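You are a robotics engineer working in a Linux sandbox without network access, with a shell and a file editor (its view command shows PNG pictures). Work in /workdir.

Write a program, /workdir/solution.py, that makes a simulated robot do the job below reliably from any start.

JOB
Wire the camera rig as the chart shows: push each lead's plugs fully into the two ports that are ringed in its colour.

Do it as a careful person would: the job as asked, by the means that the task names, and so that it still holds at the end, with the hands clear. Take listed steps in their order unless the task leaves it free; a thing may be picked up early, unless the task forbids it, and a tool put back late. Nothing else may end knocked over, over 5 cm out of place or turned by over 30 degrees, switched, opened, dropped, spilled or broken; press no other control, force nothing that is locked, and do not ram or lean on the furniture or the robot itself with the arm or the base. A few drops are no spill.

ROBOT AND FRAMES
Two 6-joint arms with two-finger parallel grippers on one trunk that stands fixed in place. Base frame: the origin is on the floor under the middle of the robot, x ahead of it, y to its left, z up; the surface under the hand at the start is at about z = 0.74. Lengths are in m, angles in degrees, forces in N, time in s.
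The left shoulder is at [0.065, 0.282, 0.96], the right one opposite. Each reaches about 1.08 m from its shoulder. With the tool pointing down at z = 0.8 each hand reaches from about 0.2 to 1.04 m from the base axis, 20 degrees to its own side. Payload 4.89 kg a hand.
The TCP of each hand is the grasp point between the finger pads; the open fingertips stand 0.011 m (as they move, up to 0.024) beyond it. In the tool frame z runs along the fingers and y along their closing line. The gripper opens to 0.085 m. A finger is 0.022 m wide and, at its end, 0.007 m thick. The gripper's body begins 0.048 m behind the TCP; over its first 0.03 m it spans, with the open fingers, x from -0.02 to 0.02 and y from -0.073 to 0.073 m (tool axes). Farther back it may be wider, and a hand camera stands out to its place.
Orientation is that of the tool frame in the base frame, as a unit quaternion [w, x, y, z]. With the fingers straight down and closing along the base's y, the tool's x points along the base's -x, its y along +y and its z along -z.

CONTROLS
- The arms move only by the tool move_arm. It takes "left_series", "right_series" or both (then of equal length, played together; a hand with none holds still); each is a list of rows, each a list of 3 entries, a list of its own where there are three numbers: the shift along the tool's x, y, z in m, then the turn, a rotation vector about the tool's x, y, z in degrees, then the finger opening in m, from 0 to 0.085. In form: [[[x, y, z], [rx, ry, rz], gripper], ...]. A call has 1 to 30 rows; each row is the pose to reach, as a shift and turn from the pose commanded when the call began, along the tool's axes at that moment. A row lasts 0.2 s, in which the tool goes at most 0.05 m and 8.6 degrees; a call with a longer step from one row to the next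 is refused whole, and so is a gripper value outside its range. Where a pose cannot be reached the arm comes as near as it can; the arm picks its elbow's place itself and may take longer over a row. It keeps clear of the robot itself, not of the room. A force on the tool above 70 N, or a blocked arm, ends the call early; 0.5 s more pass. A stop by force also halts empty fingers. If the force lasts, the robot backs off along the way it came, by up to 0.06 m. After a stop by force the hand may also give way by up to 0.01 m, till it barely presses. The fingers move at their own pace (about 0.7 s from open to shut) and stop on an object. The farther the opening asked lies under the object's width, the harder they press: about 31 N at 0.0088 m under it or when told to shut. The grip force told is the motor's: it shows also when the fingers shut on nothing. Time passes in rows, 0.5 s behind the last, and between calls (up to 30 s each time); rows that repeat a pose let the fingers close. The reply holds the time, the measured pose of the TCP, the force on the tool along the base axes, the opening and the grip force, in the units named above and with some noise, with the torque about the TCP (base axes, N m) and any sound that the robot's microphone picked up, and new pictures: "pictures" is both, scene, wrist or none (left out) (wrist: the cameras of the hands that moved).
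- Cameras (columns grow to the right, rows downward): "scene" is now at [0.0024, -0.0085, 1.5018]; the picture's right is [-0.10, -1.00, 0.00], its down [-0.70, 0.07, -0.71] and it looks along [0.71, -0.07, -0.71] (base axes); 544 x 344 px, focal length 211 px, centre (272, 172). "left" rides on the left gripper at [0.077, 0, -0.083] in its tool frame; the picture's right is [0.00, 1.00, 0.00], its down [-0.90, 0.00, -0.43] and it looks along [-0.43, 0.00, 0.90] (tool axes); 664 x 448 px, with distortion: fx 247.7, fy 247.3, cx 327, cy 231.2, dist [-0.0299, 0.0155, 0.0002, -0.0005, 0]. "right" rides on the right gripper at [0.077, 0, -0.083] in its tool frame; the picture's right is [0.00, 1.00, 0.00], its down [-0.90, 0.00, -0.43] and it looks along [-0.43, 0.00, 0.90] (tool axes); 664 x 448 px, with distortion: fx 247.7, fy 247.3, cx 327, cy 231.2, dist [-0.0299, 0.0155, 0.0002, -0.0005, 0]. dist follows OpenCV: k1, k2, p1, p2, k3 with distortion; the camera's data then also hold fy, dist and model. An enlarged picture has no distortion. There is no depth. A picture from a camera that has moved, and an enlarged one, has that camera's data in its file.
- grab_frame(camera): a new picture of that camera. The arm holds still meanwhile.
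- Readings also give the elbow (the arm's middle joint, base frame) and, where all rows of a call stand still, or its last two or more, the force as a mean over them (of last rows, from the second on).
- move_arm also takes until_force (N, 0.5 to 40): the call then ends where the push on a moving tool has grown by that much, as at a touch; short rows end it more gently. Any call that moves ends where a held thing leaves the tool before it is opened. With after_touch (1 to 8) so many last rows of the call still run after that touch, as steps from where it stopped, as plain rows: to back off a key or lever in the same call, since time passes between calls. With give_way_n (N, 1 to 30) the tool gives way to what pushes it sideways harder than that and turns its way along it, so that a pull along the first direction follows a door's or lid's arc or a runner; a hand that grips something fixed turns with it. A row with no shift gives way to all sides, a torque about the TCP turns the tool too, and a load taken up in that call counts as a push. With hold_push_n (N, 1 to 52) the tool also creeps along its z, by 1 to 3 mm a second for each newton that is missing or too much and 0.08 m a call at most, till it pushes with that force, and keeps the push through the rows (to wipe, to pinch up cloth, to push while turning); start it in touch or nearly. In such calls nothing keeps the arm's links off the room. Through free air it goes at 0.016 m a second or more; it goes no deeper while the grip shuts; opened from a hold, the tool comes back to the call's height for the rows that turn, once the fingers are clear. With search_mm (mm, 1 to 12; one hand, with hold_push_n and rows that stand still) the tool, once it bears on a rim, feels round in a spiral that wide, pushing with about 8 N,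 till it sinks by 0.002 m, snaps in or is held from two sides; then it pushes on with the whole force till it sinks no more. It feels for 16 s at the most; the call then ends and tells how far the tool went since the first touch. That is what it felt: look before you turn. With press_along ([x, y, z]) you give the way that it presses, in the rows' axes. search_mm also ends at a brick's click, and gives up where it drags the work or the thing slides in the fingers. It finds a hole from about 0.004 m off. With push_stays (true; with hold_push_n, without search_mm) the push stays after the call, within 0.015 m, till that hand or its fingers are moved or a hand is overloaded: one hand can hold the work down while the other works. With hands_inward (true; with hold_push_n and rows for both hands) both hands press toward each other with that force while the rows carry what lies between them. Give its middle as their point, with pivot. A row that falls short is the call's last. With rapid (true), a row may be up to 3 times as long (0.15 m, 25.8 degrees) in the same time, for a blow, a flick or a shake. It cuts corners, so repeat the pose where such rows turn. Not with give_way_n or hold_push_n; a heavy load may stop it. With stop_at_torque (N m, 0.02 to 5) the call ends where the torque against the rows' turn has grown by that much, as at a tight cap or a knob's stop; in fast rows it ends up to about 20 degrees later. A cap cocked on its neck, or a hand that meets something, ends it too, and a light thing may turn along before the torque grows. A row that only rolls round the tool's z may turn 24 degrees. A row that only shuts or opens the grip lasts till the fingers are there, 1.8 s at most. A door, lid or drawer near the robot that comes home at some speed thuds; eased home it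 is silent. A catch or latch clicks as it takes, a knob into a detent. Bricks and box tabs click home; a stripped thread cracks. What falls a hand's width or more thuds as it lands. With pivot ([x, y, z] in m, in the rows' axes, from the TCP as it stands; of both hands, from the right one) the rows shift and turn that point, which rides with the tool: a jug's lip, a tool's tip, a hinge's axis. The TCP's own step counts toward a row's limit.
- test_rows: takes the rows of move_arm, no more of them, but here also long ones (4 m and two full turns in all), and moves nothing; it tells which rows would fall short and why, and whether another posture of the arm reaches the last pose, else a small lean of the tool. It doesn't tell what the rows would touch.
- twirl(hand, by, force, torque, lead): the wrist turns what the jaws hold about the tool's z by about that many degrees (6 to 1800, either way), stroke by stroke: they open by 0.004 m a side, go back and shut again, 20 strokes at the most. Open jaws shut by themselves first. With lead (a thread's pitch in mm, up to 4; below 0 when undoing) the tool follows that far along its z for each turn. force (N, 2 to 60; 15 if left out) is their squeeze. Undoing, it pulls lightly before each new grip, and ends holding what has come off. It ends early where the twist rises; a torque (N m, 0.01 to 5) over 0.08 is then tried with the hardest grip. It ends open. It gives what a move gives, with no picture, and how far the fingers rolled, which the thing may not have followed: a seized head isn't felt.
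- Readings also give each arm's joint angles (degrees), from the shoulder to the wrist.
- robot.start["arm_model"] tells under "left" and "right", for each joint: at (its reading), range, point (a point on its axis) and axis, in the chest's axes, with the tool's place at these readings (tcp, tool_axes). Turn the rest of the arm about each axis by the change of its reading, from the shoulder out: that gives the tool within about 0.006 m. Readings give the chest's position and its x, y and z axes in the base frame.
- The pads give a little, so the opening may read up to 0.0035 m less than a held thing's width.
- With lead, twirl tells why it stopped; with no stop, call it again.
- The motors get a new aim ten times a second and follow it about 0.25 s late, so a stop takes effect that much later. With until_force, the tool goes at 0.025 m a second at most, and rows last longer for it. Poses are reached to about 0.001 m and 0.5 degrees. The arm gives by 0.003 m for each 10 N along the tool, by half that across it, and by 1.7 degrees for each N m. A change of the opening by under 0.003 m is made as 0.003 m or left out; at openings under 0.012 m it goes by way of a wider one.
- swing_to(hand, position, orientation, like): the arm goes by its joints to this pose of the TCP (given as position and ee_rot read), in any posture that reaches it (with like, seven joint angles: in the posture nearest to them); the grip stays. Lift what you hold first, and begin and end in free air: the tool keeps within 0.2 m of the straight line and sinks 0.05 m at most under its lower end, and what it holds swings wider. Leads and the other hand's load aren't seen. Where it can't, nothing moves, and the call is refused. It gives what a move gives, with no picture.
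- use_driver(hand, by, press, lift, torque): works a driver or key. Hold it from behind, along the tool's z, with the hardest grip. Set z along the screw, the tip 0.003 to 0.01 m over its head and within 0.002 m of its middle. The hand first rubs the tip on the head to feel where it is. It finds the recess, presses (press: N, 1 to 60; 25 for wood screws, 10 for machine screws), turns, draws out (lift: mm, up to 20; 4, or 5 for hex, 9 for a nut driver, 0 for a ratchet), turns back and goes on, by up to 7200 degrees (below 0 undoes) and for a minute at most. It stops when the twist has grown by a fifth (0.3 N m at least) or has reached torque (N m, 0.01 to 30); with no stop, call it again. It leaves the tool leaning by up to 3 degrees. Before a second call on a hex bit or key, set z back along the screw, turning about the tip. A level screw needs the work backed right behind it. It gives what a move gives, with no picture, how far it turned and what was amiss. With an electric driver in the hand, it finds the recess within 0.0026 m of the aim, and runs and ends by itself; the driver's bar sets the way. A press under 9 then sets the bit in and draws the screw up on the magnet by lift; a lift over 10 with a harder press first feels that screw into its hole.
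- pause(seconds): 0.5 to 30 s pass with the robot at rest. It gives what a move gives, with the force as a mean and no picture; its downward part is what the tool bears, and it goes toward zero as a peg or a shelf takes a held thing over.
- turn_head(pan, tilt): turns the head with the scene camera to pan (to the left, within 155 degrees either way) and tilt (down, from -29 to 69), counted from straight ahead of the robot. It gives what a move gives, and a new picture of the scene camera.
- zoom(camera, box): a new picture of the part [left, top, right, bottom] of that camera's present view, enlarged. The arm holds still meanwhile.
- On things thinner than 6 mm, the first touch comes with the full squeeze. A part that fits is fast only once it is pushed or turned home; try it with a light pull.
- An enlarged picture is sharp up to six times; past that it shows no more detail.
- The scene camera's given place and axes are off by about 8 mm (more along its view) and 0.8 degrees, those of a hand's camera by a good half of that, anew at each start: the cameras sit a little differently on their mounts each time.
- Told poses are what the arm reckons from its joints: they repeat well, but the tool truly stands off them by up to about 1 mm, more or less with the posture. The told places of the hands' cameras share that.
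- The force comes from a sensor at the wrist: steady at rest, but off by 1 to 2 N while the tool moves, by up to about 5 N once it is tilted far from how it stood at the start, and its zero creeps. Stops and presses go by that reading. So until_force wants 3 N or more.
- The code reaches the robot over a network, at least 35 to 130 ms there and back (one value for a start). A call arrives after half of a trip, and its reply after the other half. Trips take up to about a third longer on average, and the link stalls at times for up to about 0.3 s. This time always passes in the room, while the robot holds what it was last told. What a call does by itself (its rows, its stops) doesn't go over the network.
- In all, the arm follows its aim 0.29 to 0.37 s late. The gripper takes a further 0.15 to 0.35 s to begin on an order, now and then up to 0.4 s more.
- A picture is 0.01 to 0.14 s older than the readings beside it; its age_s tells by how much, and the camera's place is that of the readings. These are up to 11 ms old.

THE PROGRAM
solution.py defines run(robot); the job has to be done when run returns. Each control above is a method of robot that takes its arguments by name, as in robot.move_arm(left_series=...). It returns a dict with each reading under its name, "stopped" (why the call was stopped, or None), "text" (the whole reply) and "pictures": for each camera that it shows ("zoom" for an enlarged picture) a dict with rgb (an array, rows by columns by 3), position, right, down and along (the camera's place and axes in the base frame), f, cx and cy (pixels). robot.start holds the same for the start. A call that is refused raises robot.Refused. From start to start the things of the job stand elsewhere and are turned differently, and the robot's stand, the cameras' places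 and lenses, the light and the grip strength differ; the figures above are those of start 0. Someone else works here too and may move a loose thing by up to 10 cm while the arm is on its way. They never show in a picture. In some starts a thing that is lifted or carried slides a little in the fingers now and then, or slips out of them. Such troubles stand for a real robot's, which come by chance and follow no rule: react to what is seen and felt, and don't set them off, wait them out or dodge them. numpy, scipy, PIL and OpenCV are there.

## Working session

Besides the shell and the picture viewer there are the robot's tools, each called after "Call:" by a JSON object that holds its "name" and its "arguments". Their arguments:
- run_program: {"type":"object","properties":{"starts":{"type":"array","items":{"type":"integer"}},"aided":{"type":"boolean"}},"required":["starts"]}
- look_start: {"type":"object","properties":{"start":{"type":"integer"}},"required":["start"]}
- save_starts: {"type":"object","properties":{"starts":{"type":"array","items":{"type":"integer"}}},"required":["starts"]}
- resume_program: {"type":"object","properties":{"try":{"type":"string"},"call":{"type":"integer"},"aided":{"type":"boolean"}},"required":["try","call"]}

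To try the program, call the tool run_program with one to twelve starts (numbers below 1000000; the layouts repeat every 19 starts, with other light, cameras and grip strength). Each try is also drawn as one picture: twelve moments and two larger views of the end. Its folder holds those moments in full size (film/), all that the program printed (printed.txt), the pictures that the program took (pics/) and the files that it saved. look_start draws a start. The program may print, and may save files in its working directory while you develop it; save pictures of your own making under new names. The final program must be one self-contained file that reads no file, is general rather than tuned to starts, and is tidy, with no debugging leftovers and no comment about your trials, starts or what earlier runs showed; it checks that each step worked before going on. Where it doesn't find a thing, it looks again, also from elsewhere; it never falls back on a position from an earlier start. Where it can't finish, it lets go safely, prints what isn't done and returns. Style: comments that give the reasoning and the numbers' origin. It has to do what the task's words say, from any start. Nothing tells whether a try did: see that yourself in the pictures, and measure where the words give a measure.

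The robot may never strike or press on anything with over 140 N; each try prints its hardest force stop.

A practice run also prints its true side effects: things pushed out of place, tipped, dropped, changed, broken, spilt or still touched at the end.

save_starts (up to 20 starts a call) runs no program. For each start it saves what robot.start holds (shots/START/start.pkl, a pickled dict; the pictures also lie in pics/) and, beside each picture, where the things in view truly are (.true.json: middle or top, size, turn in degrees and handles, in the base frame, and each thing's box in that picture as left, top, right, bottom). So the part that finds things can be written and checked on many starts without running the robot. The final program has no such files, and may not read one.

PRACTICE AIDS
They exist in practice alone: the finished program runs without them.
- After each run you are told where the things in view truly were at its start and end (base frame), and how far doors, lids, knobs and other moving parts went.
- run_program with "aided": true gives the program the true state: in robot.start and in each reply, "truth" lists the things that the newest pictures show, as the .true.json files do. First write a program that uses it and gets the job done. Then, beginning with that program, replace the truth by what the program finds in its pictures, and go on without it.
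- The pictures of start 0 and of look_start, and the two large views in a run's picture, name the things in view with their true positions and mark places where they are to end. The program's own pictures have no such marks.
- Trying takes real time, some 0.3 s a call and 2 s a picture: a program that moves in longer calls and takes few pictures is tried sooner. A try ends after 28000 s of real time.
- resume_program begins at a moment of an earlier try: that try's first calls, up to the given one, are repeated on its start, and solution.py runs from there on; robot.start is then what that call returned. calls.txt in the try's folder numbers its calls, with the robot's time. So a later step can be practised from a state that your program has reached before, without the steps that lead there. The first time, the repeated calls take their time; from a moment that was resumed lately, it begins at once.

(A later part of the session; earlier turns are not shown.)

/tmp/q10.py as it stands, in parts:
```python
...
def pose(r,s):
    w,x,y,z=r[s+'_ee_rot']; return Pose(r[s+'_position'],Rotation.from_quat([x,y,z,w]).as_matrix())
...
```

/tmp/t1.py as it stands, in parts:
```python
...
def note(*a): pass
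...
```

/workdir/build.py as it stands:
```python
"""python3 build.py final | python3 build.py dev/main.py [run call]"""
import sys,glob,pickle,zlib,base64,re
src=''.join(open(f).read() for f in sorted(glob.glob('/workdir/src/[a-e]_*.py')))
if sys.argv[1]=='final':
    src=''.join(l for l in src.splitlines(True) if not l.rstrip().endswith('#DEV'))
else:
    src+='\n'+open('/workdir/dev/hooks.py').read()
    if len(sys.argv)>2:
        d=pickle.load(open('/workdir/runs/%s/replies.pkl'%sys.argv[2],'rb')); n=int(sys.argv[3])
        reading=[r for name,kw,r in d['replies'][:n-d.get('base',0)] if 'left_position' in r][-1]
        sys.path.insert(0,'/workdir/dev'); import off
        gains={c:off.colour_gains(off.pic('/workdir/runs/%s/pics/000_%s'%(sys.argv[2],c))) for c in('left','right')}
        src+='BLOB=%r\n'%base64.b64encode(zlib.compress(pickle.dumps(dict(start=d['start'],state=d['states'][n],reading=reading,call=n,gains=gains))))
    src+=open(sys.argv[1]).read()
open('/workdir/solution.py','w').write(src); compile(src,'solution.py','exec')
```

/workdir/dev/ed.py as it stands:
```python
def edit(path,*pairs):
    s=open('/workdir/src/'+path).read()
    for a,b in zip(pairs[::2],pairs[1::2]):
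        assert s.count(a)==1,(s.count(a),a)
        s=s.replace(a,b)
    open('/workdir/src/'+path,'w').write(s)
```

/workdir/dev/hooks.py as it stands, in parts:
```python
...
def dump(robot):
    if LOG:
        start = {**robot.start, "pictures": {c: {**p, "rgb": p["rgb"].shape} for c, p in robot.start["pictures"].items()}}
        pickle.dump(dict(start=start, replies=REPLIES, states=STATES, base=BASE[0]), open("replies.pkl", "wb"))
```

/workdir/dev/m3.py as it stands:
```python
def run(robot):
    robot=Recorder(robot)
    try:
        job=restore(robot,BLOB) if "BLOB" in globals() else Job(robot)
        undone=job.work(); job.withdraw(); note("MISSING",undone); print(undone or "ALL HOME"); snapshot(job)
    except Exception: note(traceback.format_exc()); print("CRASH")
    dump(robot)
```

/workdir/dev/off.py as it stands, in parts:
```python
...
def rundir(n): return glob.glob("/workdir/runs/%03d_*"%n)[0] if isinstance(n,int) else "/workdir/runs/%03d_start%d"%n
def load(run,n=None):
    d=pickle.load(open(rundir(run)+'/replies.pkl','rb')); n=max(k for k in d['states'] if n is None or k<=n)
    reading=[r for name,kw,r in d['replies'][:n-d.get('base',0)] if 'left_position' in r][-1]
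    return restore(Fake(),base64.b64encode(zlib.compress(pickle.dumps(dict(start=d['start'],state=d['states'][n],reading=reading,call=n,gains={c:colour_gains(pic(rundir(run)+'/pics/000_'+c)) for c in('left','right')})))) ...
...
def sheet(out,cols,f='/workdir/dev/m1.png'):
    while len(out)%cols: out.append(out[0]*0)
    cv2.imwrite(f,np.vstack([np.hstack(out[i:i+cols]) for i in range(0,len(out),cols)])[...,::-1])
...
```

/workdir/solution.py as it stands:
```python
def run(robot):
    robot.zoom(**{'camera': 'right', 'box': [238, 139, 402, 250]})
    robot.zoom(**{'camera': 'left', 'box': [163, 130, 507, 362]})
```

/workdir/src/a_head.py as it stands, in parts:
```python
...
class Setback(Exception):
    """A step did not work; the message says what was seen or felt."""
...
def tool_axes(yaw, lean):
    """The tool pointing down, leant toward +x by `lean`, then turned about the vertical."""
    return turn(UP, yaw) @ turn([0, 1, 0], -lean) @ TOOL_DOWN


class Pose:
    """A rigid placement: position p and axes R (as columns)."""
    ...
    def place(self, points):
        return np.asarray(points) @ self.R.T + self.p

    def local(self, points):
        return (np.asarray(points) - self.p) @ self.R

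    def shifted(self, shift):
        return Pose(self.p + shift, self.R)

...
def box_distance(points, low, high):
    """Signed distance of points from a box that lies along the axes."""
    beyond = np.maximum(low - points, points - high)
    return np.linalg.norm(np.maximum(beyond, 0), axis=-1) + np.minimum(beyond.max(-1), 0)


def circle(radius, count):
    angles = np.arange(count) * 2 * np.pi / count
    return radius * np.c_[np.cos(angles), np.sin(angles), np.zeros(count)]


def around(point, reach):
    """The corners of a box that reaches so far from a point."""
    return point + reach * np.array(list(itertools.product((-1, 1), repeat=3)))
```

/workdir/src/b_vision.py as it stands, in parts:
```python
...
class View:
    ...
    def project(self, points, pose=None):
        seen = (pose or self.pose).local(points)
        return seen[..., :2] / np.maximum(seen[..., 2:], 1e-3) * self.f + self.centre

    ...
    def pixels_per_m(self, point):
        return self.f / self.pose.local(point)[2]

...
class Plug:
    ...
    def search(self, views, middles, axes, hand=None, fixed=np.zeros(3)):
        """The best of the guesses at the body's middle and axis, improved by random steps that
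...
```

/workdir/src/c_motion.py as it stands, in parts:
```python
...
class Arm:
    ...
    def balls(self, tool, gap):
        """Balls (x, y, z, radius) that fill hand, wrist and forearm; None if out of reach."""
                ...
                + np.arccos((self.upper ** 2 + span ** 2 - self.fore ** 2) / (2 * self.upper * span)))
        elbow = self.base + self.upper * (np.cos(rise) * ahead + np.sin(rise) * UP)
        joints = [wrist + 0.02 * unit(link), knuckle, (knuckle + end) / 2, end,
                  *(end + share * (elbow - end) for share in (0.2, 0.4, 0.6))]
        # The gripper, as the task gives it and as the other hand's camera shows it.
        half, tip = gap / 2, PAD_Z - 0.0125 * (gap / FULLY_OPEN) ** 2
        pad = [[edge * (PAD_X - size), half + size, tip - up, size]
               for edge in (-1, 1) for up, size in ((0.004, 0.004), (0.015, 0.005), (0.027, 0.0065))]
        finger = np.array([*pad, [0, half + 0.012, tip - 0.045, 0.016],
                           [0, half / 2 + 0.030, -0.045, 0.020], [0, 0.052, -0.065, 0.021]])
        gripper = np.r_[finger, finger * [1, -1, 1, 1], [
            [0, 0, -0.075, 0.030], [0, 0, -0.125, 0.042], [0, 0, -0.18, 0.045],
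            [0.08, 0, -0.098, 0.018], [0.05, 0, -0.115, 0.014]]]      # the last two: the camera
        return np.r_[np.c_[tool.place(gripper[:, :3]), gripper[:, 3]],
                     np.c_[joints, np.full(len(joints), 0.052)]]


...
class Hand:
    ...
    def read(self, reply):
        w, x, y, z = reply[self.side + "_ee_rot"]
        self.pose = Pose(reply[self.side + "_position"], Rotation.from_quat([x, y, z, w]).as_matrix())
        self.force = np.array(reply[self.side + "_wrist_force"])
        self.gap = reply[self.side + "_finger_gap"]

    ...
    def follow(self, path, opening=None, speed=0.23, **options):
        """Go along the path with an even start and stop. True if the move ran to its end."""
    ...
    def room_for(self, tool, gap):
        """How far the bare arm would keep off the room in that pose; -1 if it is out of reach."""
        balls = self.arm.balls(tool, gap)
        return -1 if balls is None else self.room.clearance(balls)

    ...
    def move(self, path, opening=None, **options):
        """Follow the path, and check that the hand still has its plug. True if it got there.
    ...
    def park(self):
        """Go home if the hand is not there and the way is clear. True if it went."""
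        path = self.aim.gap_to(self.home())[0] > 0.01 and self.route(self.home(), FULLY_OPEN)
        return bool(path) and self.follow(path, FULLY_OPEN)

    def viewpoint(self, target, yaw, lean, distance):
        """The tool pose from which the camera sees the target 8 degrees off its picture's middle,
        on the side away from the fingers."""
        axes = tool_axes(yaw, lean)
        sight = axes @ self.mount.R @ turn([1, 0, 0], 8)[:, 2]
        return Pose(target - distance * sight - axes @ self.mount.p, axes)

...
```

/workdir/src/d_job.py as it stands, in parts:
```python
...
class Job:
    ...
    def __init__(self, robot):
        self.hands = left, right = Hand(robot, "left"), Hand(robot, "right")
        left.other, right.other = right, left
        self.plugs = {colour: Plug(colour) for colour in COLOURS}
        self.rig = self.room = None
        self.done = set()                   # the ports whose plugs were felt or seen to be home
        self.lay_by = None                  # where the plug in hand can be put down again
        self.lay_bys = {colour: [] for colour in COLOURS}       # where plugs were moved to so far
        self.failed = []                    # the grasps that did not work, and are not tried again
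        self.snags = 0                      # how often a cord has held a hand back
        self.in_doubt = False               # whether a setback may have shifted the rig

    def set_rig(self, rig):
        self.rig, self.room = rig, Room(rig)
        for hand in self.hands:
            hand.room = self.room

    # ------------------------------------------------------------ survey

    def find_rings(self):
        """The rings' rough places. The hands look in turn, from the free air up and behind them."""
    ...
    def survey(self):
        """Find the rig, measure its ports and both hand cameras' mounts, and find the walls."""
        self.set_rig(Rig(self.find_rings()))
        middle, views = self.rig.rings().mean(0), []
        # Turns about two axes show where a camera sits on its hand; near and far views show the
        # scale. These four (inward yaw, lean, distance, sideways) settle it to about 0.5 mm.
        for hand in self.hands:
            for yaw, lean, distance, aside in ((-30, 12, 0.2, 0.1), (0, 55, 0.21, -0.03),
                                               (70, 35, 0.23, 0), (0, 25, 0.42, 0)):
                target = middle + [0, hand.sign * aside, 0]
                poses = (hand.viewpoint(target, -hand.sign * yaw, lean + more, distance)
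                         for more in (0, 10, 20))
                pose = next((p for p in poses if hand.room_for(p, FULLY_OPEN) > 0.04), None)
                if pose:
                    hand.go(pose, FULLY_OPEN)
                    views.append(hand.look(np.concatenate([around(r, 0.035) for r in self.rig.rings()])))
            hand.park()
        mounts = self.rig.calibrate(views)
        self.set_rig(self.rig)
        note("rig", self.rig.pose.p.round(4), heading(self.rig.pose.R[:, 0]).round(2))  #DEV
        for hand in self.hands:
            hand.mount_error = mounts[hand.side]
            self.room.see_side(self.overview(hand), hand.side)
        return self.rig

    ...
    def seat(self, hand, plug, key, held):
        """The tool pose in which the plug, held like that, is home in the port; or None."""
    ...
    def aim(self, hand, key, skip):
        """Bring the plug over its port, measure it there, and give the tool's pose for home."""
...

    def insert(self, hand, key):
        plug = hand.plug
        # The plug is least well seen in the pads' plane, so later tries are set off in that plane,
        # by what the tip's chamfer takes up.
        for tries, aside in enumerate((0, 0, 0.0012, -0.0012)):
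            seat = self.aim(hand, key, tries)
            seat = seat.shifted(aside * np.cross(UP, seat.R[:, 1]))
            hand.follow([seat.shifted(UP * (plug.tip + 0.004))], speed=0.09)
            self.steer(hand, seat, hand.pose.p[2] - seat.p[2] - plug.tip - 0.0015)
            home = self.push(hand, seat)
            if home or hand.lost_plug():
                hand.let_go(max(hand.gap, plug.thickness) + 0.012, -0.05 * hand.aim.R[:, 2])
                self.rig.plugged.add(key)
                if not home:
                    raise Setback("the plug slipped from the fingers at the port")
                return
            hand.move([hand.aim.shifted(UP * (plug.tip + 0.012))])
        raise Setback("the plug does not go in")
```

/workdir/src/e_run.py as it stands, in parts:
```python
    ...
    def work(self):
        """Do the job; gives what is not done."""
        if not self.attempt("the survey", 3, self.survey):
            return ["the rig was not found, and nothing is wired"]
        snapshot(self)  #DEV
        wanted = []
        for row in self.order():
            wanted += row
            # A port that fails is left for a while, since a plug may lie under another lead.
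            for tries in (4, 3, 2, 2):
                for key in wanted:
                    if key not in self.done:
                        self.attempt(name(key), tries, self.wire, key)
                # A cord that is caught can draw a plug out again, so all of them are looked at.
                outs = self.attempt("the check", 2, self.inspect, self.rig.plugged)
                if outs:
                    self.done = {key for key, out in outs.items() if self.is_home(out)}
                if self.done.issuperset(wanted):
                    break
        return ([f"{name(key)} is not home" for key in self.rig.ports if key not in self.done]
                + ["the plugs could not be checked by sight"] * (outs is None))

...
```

```bash
cd /workdir && python3 build.py dev/m3.py; ls runs/029_start2044/pics | tail -4; python3 - <<'E'
import glob,cv2,numpy as np
fs=sorted(glob.glob('runs/029_start2044/pics/*zoom.png'))[-2:]
cv2.imwrite('dev/m1.png',np.hstack([cv2.imread(f) for f in fs]))
E
```

```text
375_zoom.json
375_zoom.png
376_zoom.json
376_zoom.png
```

View /workdir/dev/m1.png

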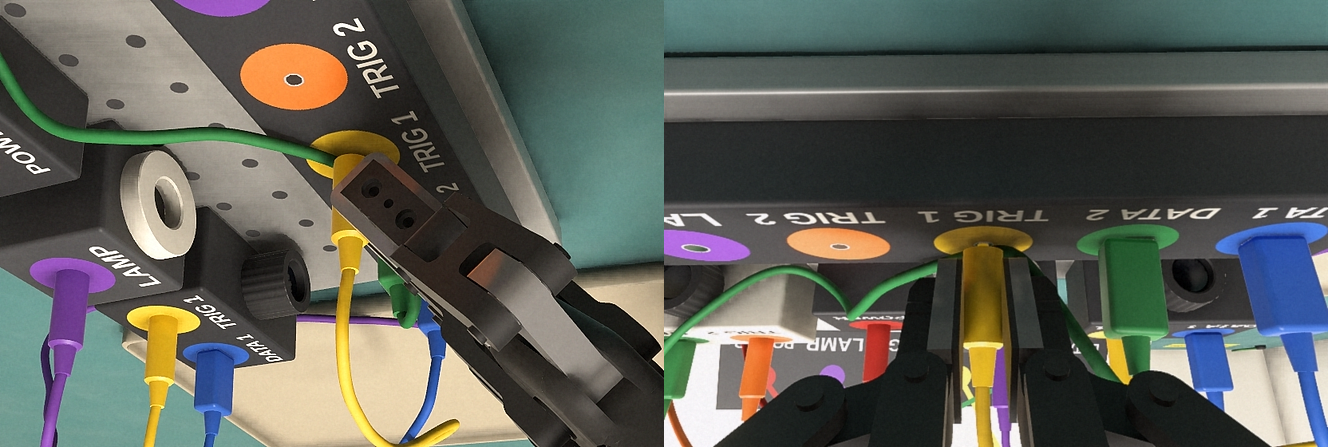

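```bash
cd /workdir && cat > dev/near.py <<'E'
exec(open('/workdir/dev/off.py').read())
import re
def plugdist(job,balls,keys):
    best=(9,None,None)
    for key in keys:
        b=job.rig.ports[key]+[[-0.008,-0.009,0],[0.008,0.009,BODY+BOOT+0.005]]
        d=box_distance(job.rig.pose.local(balls[:,:3]),b[0],b[1])-balls[:,3]
        if d.min()<best[0]: best=(d.min(),key,int(d.argmin()))
    return best
rows=[]
for f in sorted(glob.glob('/workdir/runs/02[2358]_*/log.txt')):
    m=re.search(r'(\d+)_start(\d+)',f); R=(int(m[1]),int(m[2]))
    try: d=pickle.load(open(rundir(R)+'/replies.pkl','rb'))
    except Exception: continue
    if not d['states']: continue
    job=load(R); done=[]
    for l in open(f):
        m=re.search(r"#(\d+) DONE \('(\w+)', '(\w+)'\)",l)
        if m: done.append((m[2],m[3]))
        m=re.search(r"#(\d+) (descent short|put down short)",l)
        if m:
            c=int(m[1]); name_,kw,r=d['replies'][c-1]; h=job.hands['right_series' in kw]; h.read(r)
            b=h.arm.balls(h.pose,h.gap)
            if b is not None and done: rows.append((*plugdist(job,b,done),R,c,m[2]))
rows.sort(key=lambda r:r[0])
print(len(rows))
for r in rows[:45]: print('%.1f'%(r[0]*1000),*r[1:])
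E
python3 dev/near.py
```

```text
823
-2.3 ('blue', 'hub') 19 (28, 2042) 404 descent short
-1.2 ('blue', 'hub') 19 (23, 2023) 367 descent short
-0.4 ('green', 'device') 19 (22, 2002) 484 descent short
0.2 ('blue', 'hub') 19 (28, 2044) 702 descent short
0.7 ('blue', 'device') 19 (23, 2012) 328 descent short
1.1 ('green', 'device') 19 (22, 2000) 367 descent short
1.1 ('blue', 'hub') 19 (28, 2044) 841 descent short
1.4 ('blue', 'hub') 17 (22, 2007) 377 descent short
2.3 ('green', 'device') 19 (23, 2018) 359 descent short
2.7 ('blue', 'hub') 17 (25, 2026) 375 descent short
2.9 ('blue', 'device') 19 (25, 2028) 365 descent short
3.0 ('blue', 'hub') 19 (28, 2044) 633 descent short
3.3 ('green', 'device') 19 (23, 2012) 356 descent short
3.5 ('green', 'device') 19 (28, 2039) 390 descent short
3.6 ('green', 'device') 19 (25, 2030) 367 descent short
3.7 ('blue', 'device') 19 (28, 2046) 348 descent short
3.7 ('blue', 'hub') 17 (28, 2045) 361 descent short
3.8 ('green', 'device') 19 (28, 2043) 393 descent short
4.0 ('green', 'device') 19 (28, 2037) 387 descent short
4.1 ('green', 'device') 19 (23, 2019) 392 descent short
4.2 ('blue', 'device') 19 (25, 2027) 348 descent short
4.3 ('blue', 'device') 19 (22, 2002) 429 descent short
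4.3 ('green', 'device') 19 (28, 2044) 574 descent short
4.4 ('green', 'device') 19 (23, 2015) 381 descent short
4.5 ('blue', 'device') 19 (23, 2015) 353 descent short
4.6 ('blue', 'device') 19 (28, 2040) 367 descent short
4.7 ('blue', 'device') 19 (25, 2035) 382 descent short
4.8 ('blue', 'device') 19 (28, 2038) 365 descent short
5.0 ('blue', 'device') 19 (22, 2009) 364 descent short
5.0 ('green', 'device') 19 (25, 2025) 408 descent short
5.1 ('green', 'device') 19 (22, 2006) 398 descent short
5.4 ('blue', 'device') 19 (28, 2039) 362 descent short
5.4 ('blue', 'device') 19 (28, 2047) 361 descent short
5.6 ('blue', 'device') 19 (28, 2037) 358 descent short
5.8 ('blue', 'device') 19 (23, 2016) 360 descent short
5.9 ('green', 'device') 19 (22, 2005) 406 descent short
5.9 ('green', 'device') 19 (25, 2034) 368 descent short
6.0 ('blue', 'device') 19 (23, 2021) 360 descent short
6.2 ('blue', 'hub') 19 (28, 2044) 475 descent short
6.3 ('green', 'device') 19 (23, 2014) 360 descent short
6.3 ('blue', 'hub') 19 (28, 2044) 432 descent short
6.4 ('blue', 'hub') 19 (22, 2004) 395 descent short
6.6 ('blue', 'device') 19 (22, 2000) 339 descent short
6.7 ('green', 'device') 19 (25, 2031) 348 descent short
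6.9 ('green', 'device') 19 (25, 2033) 381 descent short
```

```bash
cd /workdir && python3 - <<'E'
import pickle
d=pickle.load(open('runs/028_start2044/replies.pkl','rb'))
kw=d['replies'][700][1]; print(kw)
rows=kw['left_series']
open('solution.py','w').write('''import numpy as np
def run(robot):
    def look():
        robot.zoom(camera="right", box=[250,100,550,302])
        robot.zoom(camera="scene", box=[170,110,290,186])
    look()
    row=%r
    for n in range(4):
        r=robot.move_arm(left_series=[[[v/4 for v in row[0]],[v/4 for v in row[1]],row[2]]]*2)
        print(r["left_position"], r["left_wrist_force"], "pop" in r["text"])
        look()
'''%rows[-1])
E
```

```text
{'left_series': [[[0.004827061141834031, 3.0706845547481614e-05, 0.019318250717134056], [0.12693412797362408, 0.9931442323681692, -0.12265801447013294], 0.01899962458150033], [[0.012067652854585028, 7.676711386887343e-05, 0.04829562679283517], [0.3173353199340624, 2.482860580920421, -0.3066450361753364], 0.01899962458150033], [[0.012067652854585028, 7.676711386887343e-05, 0.04829562679283517], [0.3173353199340624, 2.482860580920421, -0.3066450361753364], 0.01899962458150033]]}
```

Call:
{"name": "resume_program", "arguments": {"try": "028_start2044", "call": 700}}

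```text
start 2044: the program ran to its end; ended at 1056 s after 14 calls; force stops 0; side effects: none; picture: runs/030_start2044/film.png
truly, at the start (base frame, m): blue lead middle [0.749, 0.365, 0.746]; blue plug middle [0.632, 0.383, 0.75], turned -89.0 degrees; blue plug middle [0.632, 0.343, 0.75], turned -89.0 degrees; yellow lead middle [0.751, 0.284, 0.746]; yellow plug middle [0.631, 0.301, 0.75], turned -89.0 degrees; yellow plug middle [0.632, 0.261, 0.75], turned -89.0 degrees; purple lead middle [0.753, 0.202, 0.746]; purple plug middle [0.635, 0.219, 0.75], turned -89.0 degrees; purple plug middle [0.636, 0.179, 0.75], turned -89.0 degrees; red lead middle [0.778, -0.299, 0.746]; red plug middle [0.66, -0.28, 0.75], turned -90.0 degrees; red plug middle [0.661, -0.32, 0.75], turned -90.0 degrees; orange lead middle [0.778, -0.381, 0.746]; orange plug middle [0.658, -0.362, 0.75], turned -90.0 degrees; orange plug middle [0.659, -0.402, 0.75], turned -90.0 degrees; green lead middle [0.778, -0.464, 0.746]
truly, at the end (base frame, m): blue lead middle [0.724, 0.115, 0.794]; blue plug middle [0.664, 0.068, 0.79], turned -110.0 degrees; blue plug middle [0.791, 0.09, 0.807], turned -82.0 degrees; yellow lead middle [0.761, 0.145, 0.803]; yellow plug middle [0.626, 0.195, 0.75], turned 13.0 degrees; yellow plug middle [0.796, 0.046, 0.804], turned -79.0 degrees; purple lead middle [0.75, -0.019, 0.82]; purple plug middle [0.7, -0.123, 0.794], turned -158.0 degrees; purple plug middle [0.802, -0.013, 0.812], turned -83.0 degrees; red lead middle [0.808, -0.162, 0.851]; red plug middle [0.809, -0.077, 0.8], turned -83.0 degrees; red plug middle [0.704, -0.167, 0.794], turned -11.0 degrees; orange lead middle [0.765, -0.161, 0.812]; orange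 plug middle [0.816, -0.136, 0.804], turned -84.0 degrees; orange plug middle [0.695, -0.08, 0.792], turned -25.0 degrees; green lead middle [0.759, -0.109, 0.801]
[0.6411, 0.1465, 0.8046] [-1.5, -2.2, 1.7] False
[0.6367, 0.1565, 0.7989] [-1.6, -1.1, 2.3] False
[0.6334, 0.1673, 0.7932] [-1.9, -1.3, 3.7] True
[0.63, 0.1773, 0.7871] [-1.0, -1.5, 2.7] False
```

```bash
cd /workdir && python3 build.py dev/m3.py; python3 - <<'E'
import glob,cv2,numpy as np
fs=sorted(glob.glob('runs/030_start2044/pics/*zoom.png'),key=lambda f:int(f.split('/')[-1].split('_')[0]))[-10:]
ims=[cv2.resize(cv2.imread(f),(600,400)) for f in fs]
cv2.imwrite('dev/m1.png',np.vstack([np.hstack(ims[i:i+2]) for i in (0,4,6)]))
E
```

```text
(no output)
```

View /workdir/dev/m1.png

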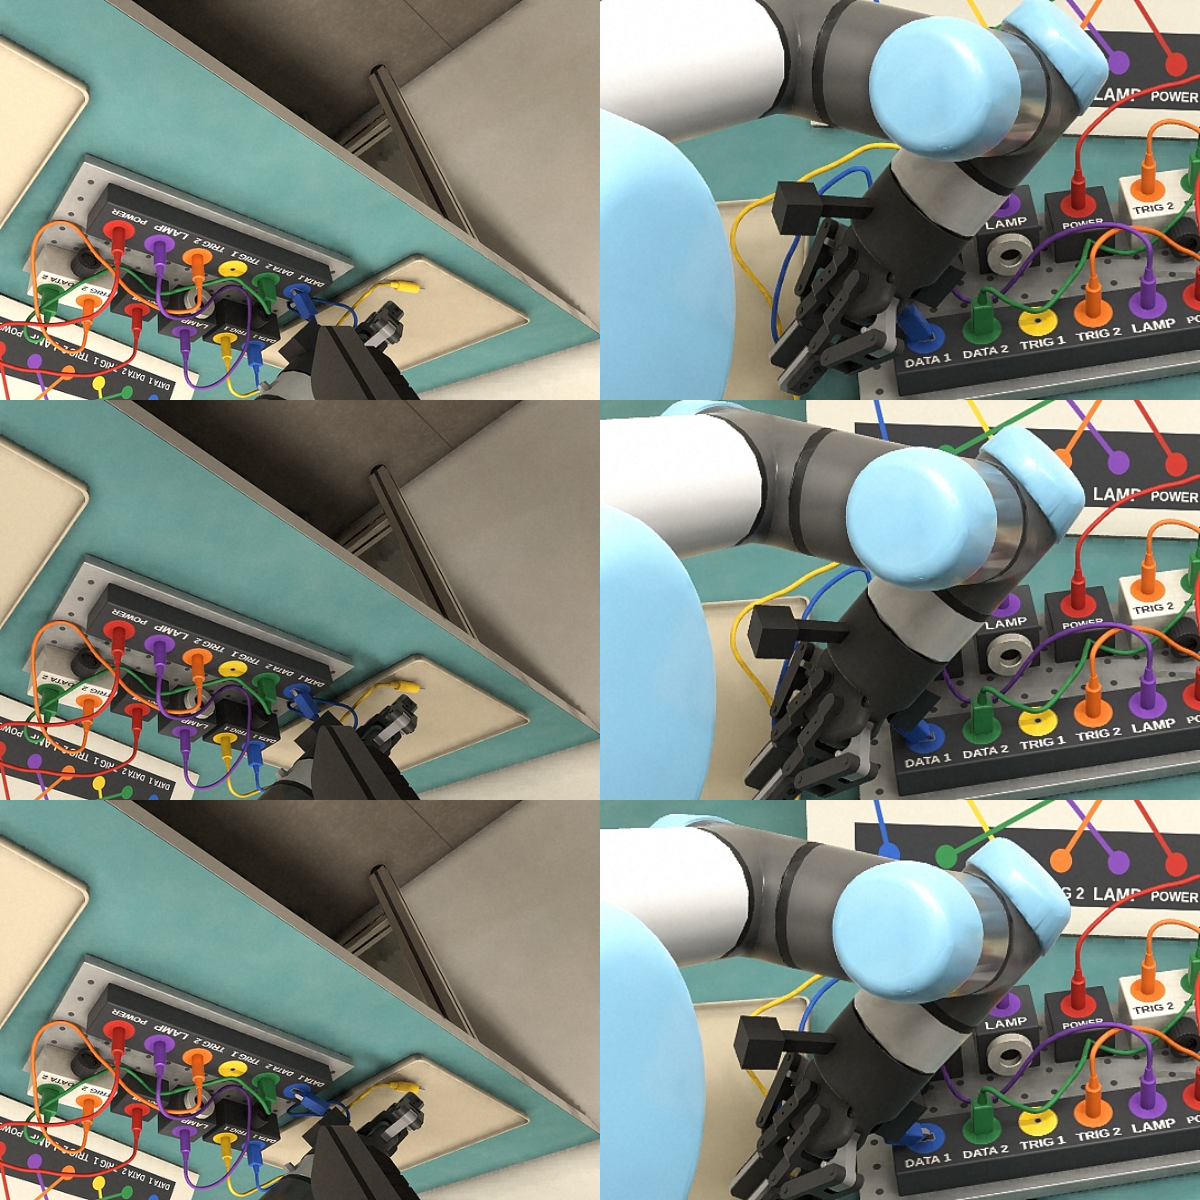

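```bash
cd /workdir && cat > dev/m5.py <<'E'
def run(robot):
    job=Job(robot); L,Rr=job.hands; out=[]
    target=np.array([0.55,0.08,1.1])
    Rr.follow([Pose([0.5,-0.3,1.1],tool_axes(0,0))],FULLY_OPEN)
    Rr.follow([Rr.viewpoint(target,90,62,0.3)],FULLY_OPEN)
    for h,o in ((L,Rr),):
        for yaw in (0,45,90,-45,-90):
            h.follow([Pose(target-UP*0.1,tool_axes(yaw,0))],0.02)
            v=o.look(around(target,0.11)); im=(v.rgb*255).astype(np.uint8).copy()
            out.append(im.copy())
            for b in h.arm.balls(h.pose,h.gap):
                cv2.circle(im,tuple(v.project(b[:3]).round().astype(int)),int(b[3]*v.pixels_per_m(b[:3])),(255,0,0),1)
            cv2.imwrite("m%d.png"%len(out),im[...,::-1])
            pickle.dump((v.pose.p,v.pose.R,v.f,v.centre,h.pose.p,h.pose.R,out[-1]),open("m%d.pkl"%len(out),"wb"))
E
python3 build.py dev/m5.py
```

```text
(no output)
```

Call:
{"name": "run_program", "arguments": {"starts": [0]}}

```text
start 0: the program ran to its end; ended at 19 s after 12 calls; force stops 0; side effects: none; picture: runs/031_start0/film.png
truly, at the start (base frame, m): blue lead middle [0.781, 0.366, 0.746]; blue plug middle [0.665, 0.392, 0.75], turned -93.0 degrees; blue plug middle [0.663, 0.352, 0.75], turned -93.0 degrees; yellow lead middle [0.777, 0.284, 0.746]; yellow plug middle [0.658, 0.311, 0.75], turned -93.0 degrees; yellow plug middle [0.656, 0.271, 0.75], turned -93.0 degrees; purple lead middle [0.772, 0.202, 0.746]; purple plug middle [0.656, 0.229, 0.75], turned -93.0 degrees; purple plug middle [0.654, 0.189, 0.75], turned -93.0 degrees; red lead middle [0.755, -0.292, 0.746]; red plug middle [0.637, -0.277, 0.75], turned -88.0 degrees; red plug middle [0.639, -0.317, 0.75], turned -88.0 degrees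; orange lead middle [0.759, -0.374, 0.746]; orange plug middle [0.638, -0.359, 0.75], turned -88.0 degrees; orange plug middle [0.64, -0.399, 0.75], turned -88.0 degrees; green lead middle [0.762, -0.456, 0.746]
truly, at the end (base frame, m): blue lead middle [0.781, 0.366, 0.746]; blue plug middle [0.665, 0.392, 0.75], turned -93.0 degrees; blue plug middle [0.663, 0.352, 0.75], turned -93.0 degrees; yellow lead middle [0.777, 0.284, 0.746]; yellow plug middle [0.658, 0.311, 0.75], turned -93.0 degrees; yellow plug middle [0.656, 0.271, 0.75], turned -93.0 degrees; purple lead middle [0.772, 0.202, 0.746]; purple plug middle [0.656, 0.229, 0.75], turned -93.0 degrees; purple plug middle [0.654, 0.189, 0.75], turned -93.0 degrees; red lead middle [0.755, -0.292, 0.746]; orange lead middle [0.759, -0.374, 0.746]; green lead middle [0.762, -0.456, 0.746]; camera rig middle [0.805, -0.042, 0.769], turned -91.0 degrees; first lead tray middle [0.755, 0.285, 0.746], turned -93.0 degrees
```

```bash
cd /workdir && python3 build.py dev/m3.py; python3 - <<'E'
import glob,cv2,numpy as np
ims=[cv2.imread('runs/031_start0/m%d.png'%i) for i in (1,2,3,4,5)]
ims.append(ims[0]*0)
cv2.imwrite('dev/m1.png',np.vstack([np.hstack(ims[i:i+2]) for i in (0,2,4)]))
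E
```

```text
(no output)
```

View /workdir/dev/m1.png

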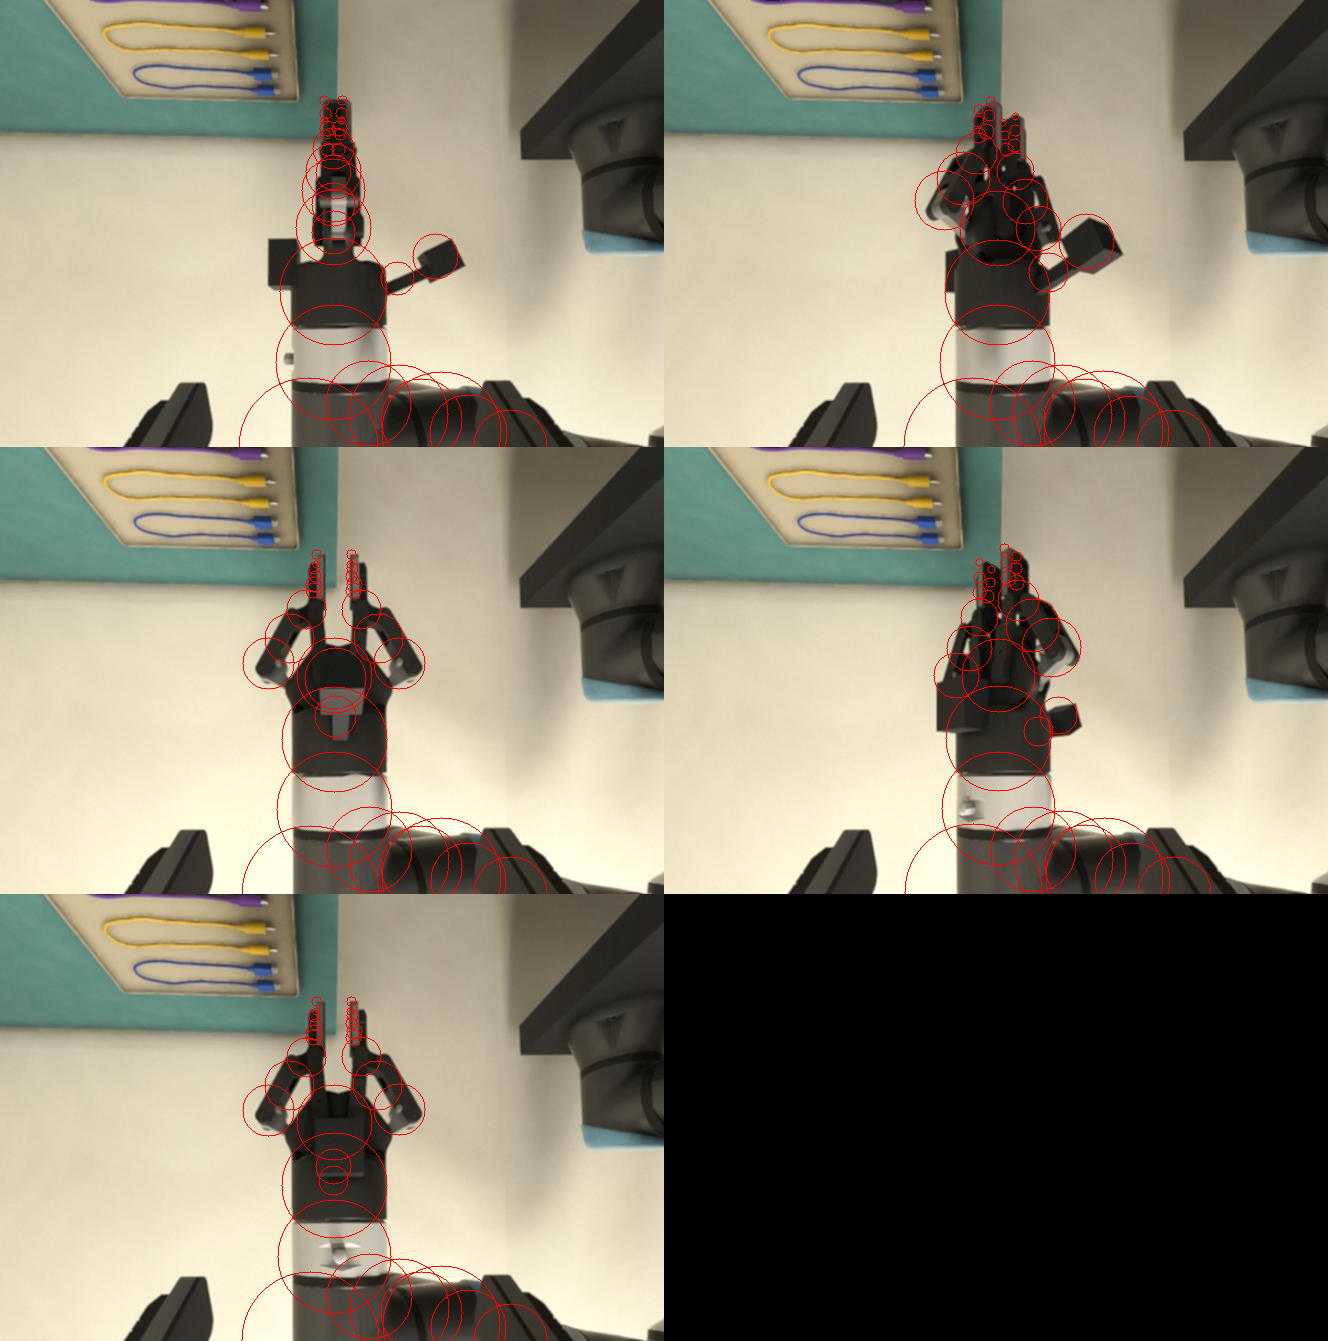

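```bash
cd /workdir && cat > /tmp/b.py <<'E'
exec(open('/workdir/dev/off.py').read())
out=[]
for i in (1,5,4):
    p,R,f,c,tp,tR,im=pickle.load(open('/workdir/runs/031_start0/m%d.pkl'%i,'rb'))
    cam=Pose(p,R); tool=Pose(tp,tR)
    def pr(P):
        s=cam.local(tool.place(P)); return s[...,:2]/s[...,2:]*f+c+[5.5,0]
    im=cv2.resize((255*(im/255.)**.5).astype(np.uint8),None,fx=3,fy=3,interpolation=cv2.INTER_CUBIC)
    C=around(np.array([-0.042,0,-0.104]),np.array([0.010,0.016,0.019]))
    for a in range(8):
        for b in range(a):
            if bin(a^b).count('1')==1: cv2.line(im,tuple((pr(C[a])*3+1).round().astype(int)),tuple((pr(C[b])*3+1).round().astype(int)),(255,0,0),1)
    out.append(im[540:1040,740:1240])
sheet(out,3)
E
python3 /tmp/b.py
```

```text
(no output)
```

View /workdir/dev/m1.png

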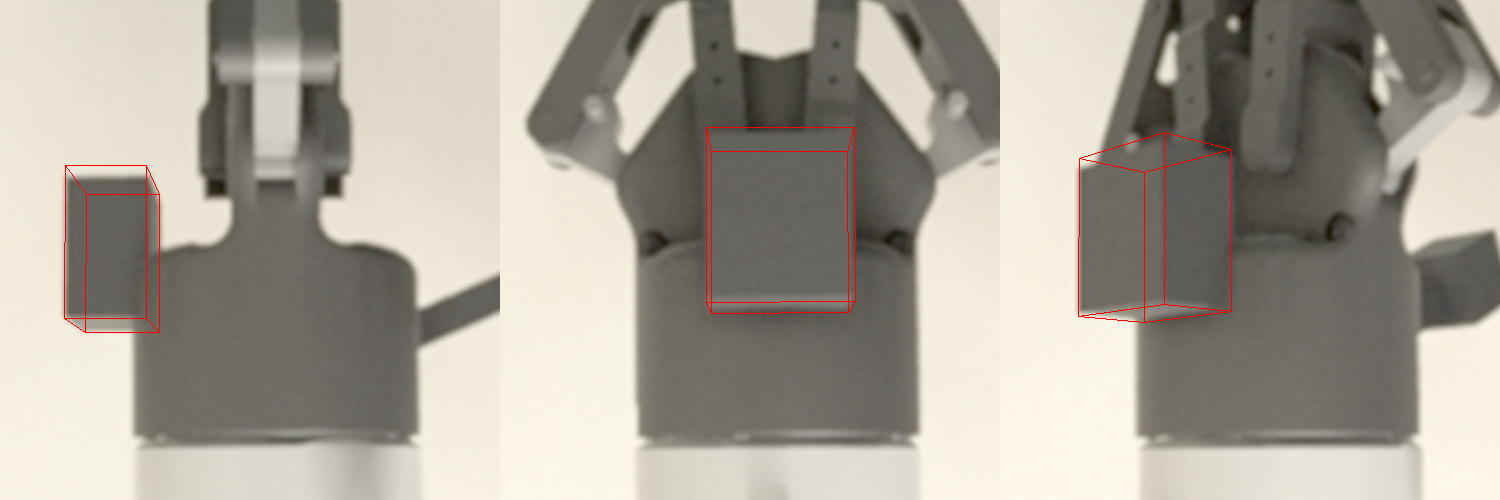

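```bash
cd /workdir && cp -r src src_bak_028 && cat > /tmp/e1.py <<'E'
exec(open('/workdir/dev/ed.py').read())
edit('c_motion.py','''        finger = np.array([*pad, [0, half + 0.012, tip - 0.045, 0.016],
                           [0, half / 2 + 0.030, -0.045, 0.020], [0, 0.052, -0.065, 0.021]])
        gripper = np.r_[finger, finger * [1, -1, 1, 1], [
            [0, 0, -0.075, 0.030], [0, 0, -0.125, 0.042], [0, 0, -0.18, 0.045],
            [0.08, 0, -0.098, 0.018], [0.05, 0, -0.115, 0.014]]]      # the last two: the camera
''','''        finger = np.array([*pad, [0, half + 0.012, tip - 0.045, 0.016],
                           [0, half / 2 + 0.030, -0.045, 0.020], [0, 0.052, -0.065, 0.021]])
        body = [[0, 0, -0.075, 0.030], [0, 0, -0.125, 0.042], [0, 0, -0.18, 0.045]]
        camera = [[0.08, 0, -0.098, 0.018], [0.05, 0, -0.115, 0.014]]
        block = [[-0.041, y, z, 0.016] for y in (-0.006, 0.006) for z in (-0.098, -0.113)]   # opposite it
        gripper = np.r_[finger, finger * [1, -1, 1, 1], body, camera, block]
''')
E
python3 /tmp/e1.py; python3 dev/near.py | head -70; python3 dev/near.py | wc -l
```

```text
823
-8.8 ('blue', 'hub') 24 (28, 2044) 633 descent short
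-3.4 ('blue', 'hub') 26 (28, 2044) 841 descent short
-3.3 ('blue', 'hub') 24 (28, 2044) 702 descent short
-2.3 ('blue', 'hub') 19 (28, 2042) 404 descent short
-2.0 ('green', 'device') 24 (22, 2002) 484 descent short
-1.6 ('green', 'hub') 26 (22, 2006) 311 descent short
-1.4 ('green', 'hub') 25 (28, 2044) 313 descent short
-1.2 ('blue', 'hub') 19 (23, 2023) 367 descent short
-1.1 ('green', 'device') 26 (25, 2028) 394 descent short
-0.9 ('blue', 'device') 24 (25, 2028) 365 descent short
-0.2 ('green', 'device') 26 (22, 2009) 394 descent short
-0.1 ('green', 'device') 26 (28, 2043) 393 descent short
0.1 ('blue', 'hub') 24 (28, 2044) 661 put down short
0.2 ('green', 'device') 26 (23, 2012) 356 descent short
0.2 ('green', 'device') 26 (23, 2018) 359 descent short
0.4 ('green', 'device') 26 (25, 2025) 408 descent short
0.4 ('green', 'device') 26 (25, 2034) 368 descent short
0.5 ('blue', 'device') 24 (22, 2009) 364 descent short
0.6 ('blue', 'device') 24 (22, 2002) 429 descent short
0.7 ('green', 'device') 26 (25, 2030) 367 descent short
0.7 ('blue', 'device') 19 (23, 2012) 328 descent short
0.7 ('green', 'device') 26 (23, 2015) 381 descent short
0.7 ('green', 'device') 26 (28, 2044) 574 descent short
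1.0 ('blue', 'device') 24 (25, 2035) 382 descent short
1.0 ('blue', 'device') 24 (28, 2040) 367 descent short
1.1 ('green', 'device') 19 (22, 2000) 367 descent short
1.1 ('green', 'device') 26 (22, 2006) 398 descent short
1.3 ('blue', 'device') 24 (25, 2027) 348 descent short
1.3 ('blue', 'device') 24 (28, 2046) 348 descent short
1.4 ('blue', 'hub') 17 (22, 2007) 377 descent short
1.6 ('green', 'device') 26 (22, 2005) 406 descent short
1.6 ('green', 'device') 26 (28, 2037) 387 descent short
1.7 ('blue', 'device') 24 (23, 2021) 360 descent short
1.7 ('blue', 'device') 24 (28, 2038) 365 descent short
2.0 ('green', 'device') 26 (28, 2039) 390 descent short
2.2 ('blue', 'device') 24 (28, 2039) 362 descent short
2.2 ('green', 'device') 26 (23, 2014) 360 descent short
2.3 ('blue', 'device') 24 (28, 2037) 358 descent short
2.3 ('blue', 'device') 24 (28, 2047) 361 descent short
2.5 ('blue', 'device') 24 (23, 2015) 353 descent short
2.5 ('blue', 'device') 24 (22, 2001) 344 descent short
2.5 ('green', 'device') 26 (23, 2019) 392 descent short
2.5 ('blue', 'device') 24 (23, 2016) 360 descent short
2.7 ('blue', 'hub') 17 (25, 2026) 375 descent short
2.8 ('green', 'device') 26 (25, 2027) 377 descent short
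46
```

```bash
cd /workdir && python3 - <<'E'
from PIL import Image; import numpy as np,glob
for f in sorted(glob.glob('runs/025_start2024/pics/*.png'))[:12]:
    a=np.array(Image.open(f).convert('RGB'))/255; print(f,a.mean().round(3),a.std().round(3))
s=[(np.array(Image.open(f).convert('RGB'))/255).std() for f in glob.glob('shots/*/pics/*left.png')+glob.glob('shots/*/pics/*right.png')]
print(len(s),np.sort(s)[:5])
E
cat runs/025_start2024/printed.txt; cat runs/025_start2024/log.txt | cut -c1-200 | head -20; ls shots/1000 shots/1000/pics
```

```text
runs/025_start2024/pics/000_left.png 0.997 0.005
runs/025_start2024/pics/000_right.png 0.419 0.198
runs/025_start2024/pics/000_scene.png 0.492 0.201
runs/025_start2024/pics/002_zoom.png 0.997 0.005
runs/025_start2024/pics/004_zoom.png 0.503 0.257
runs/025_start2024/pics/005_zoom.png 0.499 0.167
runs/025_start2024/pics/008_zoom.png 0.997 0.005
runs/025_start2024/pics/010_zoom.png 0.997 0.005
runs/025_start2024/pics/013_zoom.png 0.997 0.005
runs/025_start2024/pics/015_zoom.png 0.997 0.005
runs/025_start2024/pics/019_zoom.png 0.433 0.254
runs/025_start2024/pics/022_zoom.png 0.446 0.29
240 [0.00487122 0.15028707 0.15726785 0.15769133 0.15978524]
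the survey: the views of the rings do not agree
the survey: the views of the rings do not agree
the survey: the views of the rings do not agree
['the rig was not found, and nothing is wired']
   4.4 #5 first look right 11 True [0.9450438 1.        1.0426208]
  32.4 #23 calibrate [4 4 4 3 4 4 3 3 3 1 4 3] [0, 0, 0, 0, 9, 8, 11, 12] 1.0 nudges 0.6 {'left': array([ 0., -0., -0., -0., -0., -0.]), 'right': array([-4.41,  4.09,  3.48, -0.02, -0.33,  0.24])}
  32.4 #23 SETBACK the survey the views of the rings do not agree
  37.5 #28 first look right 10 True [0.9450438 1.        1.0426208]
  65.6 #46 calibrate [4 4 4 3 4 4 3 3 3 1 4 4] [0, 0, 0, 0, 9, 9, 11, 12] 1.0 nudges 0.6 {'left': array([ 0.,  0., -0., -0.,  0.,  0.]), 'right': array([-4.52,  4.53,  3.4 ,  0.01, -0.33,  0.15])}
  65.6 #46 SETBACK the survey the views of the rings do not agree
  70.7 #51 first look right 11 True [0.9450438 1.        1.0426208]
  98.7 #69 calibrate [4 4 4 3 4 3 3 3 3 1 4 3] [0, 0, 0, 0, 9, 7, 11, 12] 1.0 nudges 0.6 {'left': array([ 0., -0., -0., -0.,  0., -0.]), 'right': array([-4.32,  4.57,  3.17, -0.  , -0.31,  0.16])}
  98.7 #69 SETBACK the survey the views of the rings do not agree
  98.7 #69 MISSING ['the rig was not found, and nothing is wired']
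shots/1000:
pics
start.pkl

shots/1000/pics:
000_left.json
000_left.png
000_left.true.json
000_right.json
000_right.png
000_right.true.json
000_scene.json
000_scene.png
000_scene.true.json
```

```bash
cd /workdir && cat > /tmp/e1.py <<'E'
exec(open('/workdir/dev/ed.py').read())
edit('d_job.py','''        self.snags = 0                      # how often a cord has held a hand back
''','''        self.balked = set()                 # the ports at which a push has failed
        self.snags = 0                      # how often a cord has held a hand back
''','''    def insert(self, hand, key):
''','''    def sweep(self, hand, seat):
        """Come to the port low from the front, and go a little past it.

        A cord that hangs over a port is pinched under the plug, and that feels just like the catch.
        Passing 2.5 mm over the port, the tip pushes back even a cord that lies on it.
        """
        low = seat.shifted(UP * (hand.plug.tip + 0.0025))
        way = [low.shifted(self.rig.pose.R @ [x, 0, z])
               for x, z in ((0, 0.04), (-0.035, 0.04), (-0.035, 0), (0.012, 0))]
        hand.other.park()
        for pose in way if all(hand.room_for(pose, hand.gap) > 0 for pose in way) else ():
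            hand.move([pose])
        note("sweep", [round(hand.room_for(pose, hand.gap) * 1000) for pose in way])  #DEV

    def insert(self, hand, key):
''','''            seat = seat.shifted(aside * np.cross(UP, seat.R[:, 1]))
''','''            seat = seat.shifted(aside * np.cross(UP, seat.R[:, 1]))
            if key in self.balked:
                self.sweep(hand, seat)
''','''            hand.move([hand.aim.shifted(UP * (plug.tip + 0.012))])
''','''            self.balked.add(key)
            hand.move([hand.aim.shifted(UP * (plug.tip + 0.012))])
''','''        self.set_rig(Rig(self.find_rings()))
''','''        for hand in self.hands:
            if hand.look().rgb.std() < 0.03:        # a picture of the table has 0.15 or more
                raise Setback(f"the {hand.side} hand's camera shows nothing")
        self.set_rig(Rig(self.find_rings()))
''')
edit('e_run.py','"the rig was not found, and nothing is wired"','"the rig could not be surveyed, so nothing is wired"')
E
python3 /tmp/e1.py; python3 build.py dev/m3.py 028_start2044 283
```

```text
(no output)
```

Call:
{"name": "resume_program", "arguments": {"try": "028_start2044", "call": 283}}

```text
start 2044: the program ran to its end; ended at 650 s after 159 calls; force stops 0; side effects: none; picture: runs/032_start2044/film.png
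truly, at the start (base frame, m): blue lead middle [0.749, 0.365, 0.746]; blue plug middle [0.632, 0.383, 0.75], turned -89.0 degrees; blue plug middle [0.632, 0.343, 0.75], turned -89.0 degrees; yellow lead middle [0.751, 0.284, 0.746]; yellow plug middle [0.631, 0.301, 0.75], turned -89.0 degrees; yellow plug middle [0.632, 0.261, 0.75], turned -89.0 degrees; purple lead middle [0.753, 0.202, 0.746]; purple plug middle [0.635, 0.219, 0.75], turned -89.0 degrees; purple plug middle [0.636, 0.179, 0.75], turned -89.0 degrees; red lead middle [0.778, -0.299, 0.746]; red plug middle [0.66, -0.28, 0.75], turned -90.0 degrees; red plug middle [0.661, -0.32, 0.75], turned -90.0 degrees; orange lead middle [0.778, -0.381, 0.746]; orange plug middle [0.658, -0.362, 0.75], turned -90.0 degrees; orange plug middle [0.659, -0.402, 0.75], turned -90.0 degrees; green lead middle [0.778, -0.464, 0.746]
truly, at the end (base frame, m): blue lead middle [0.746, 0.04, 0.897]; blue plug middle [0.68, 0.052, 0.795], turned -84.0 degrees; blue plug middle [0.791, 0.09, 0.807], turned -82.0 degrees; yellow lead middle [0.73, 0.069, 0.852]; yellow plug middle [0.69, -0.036, 0.792], turned -93.0 degrees; yellow plug middle [0.796, 0.046, 0.804], turned -80.0 degrees; purple lead middle [0.745, -0.015, 0.867]; purple plug middle [0.7, -0.123, 0.794], turned -158.0 degrees; purple plug middle [0.802, -0.013, 0.812], turned -83.0 degrees; red lead middle [0.808, -0.162, 0.854]; red plug middle [0.809, -0.077, 0.8], turned -83.0 degrees; red plug middle [0.705, -0.167, 0.794], turned -14.0 degrees; orange lead middle [0.768, -0.161, 0.819]; orange plug middle [0.816, -0.136, 0.804], turned -83.0 degrees; orange plug middle [0.695, -0.079, 0.792], turned -20.0 degrees; green lead middle [0.768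, -0.099, 0.812]
ALL HOME
```

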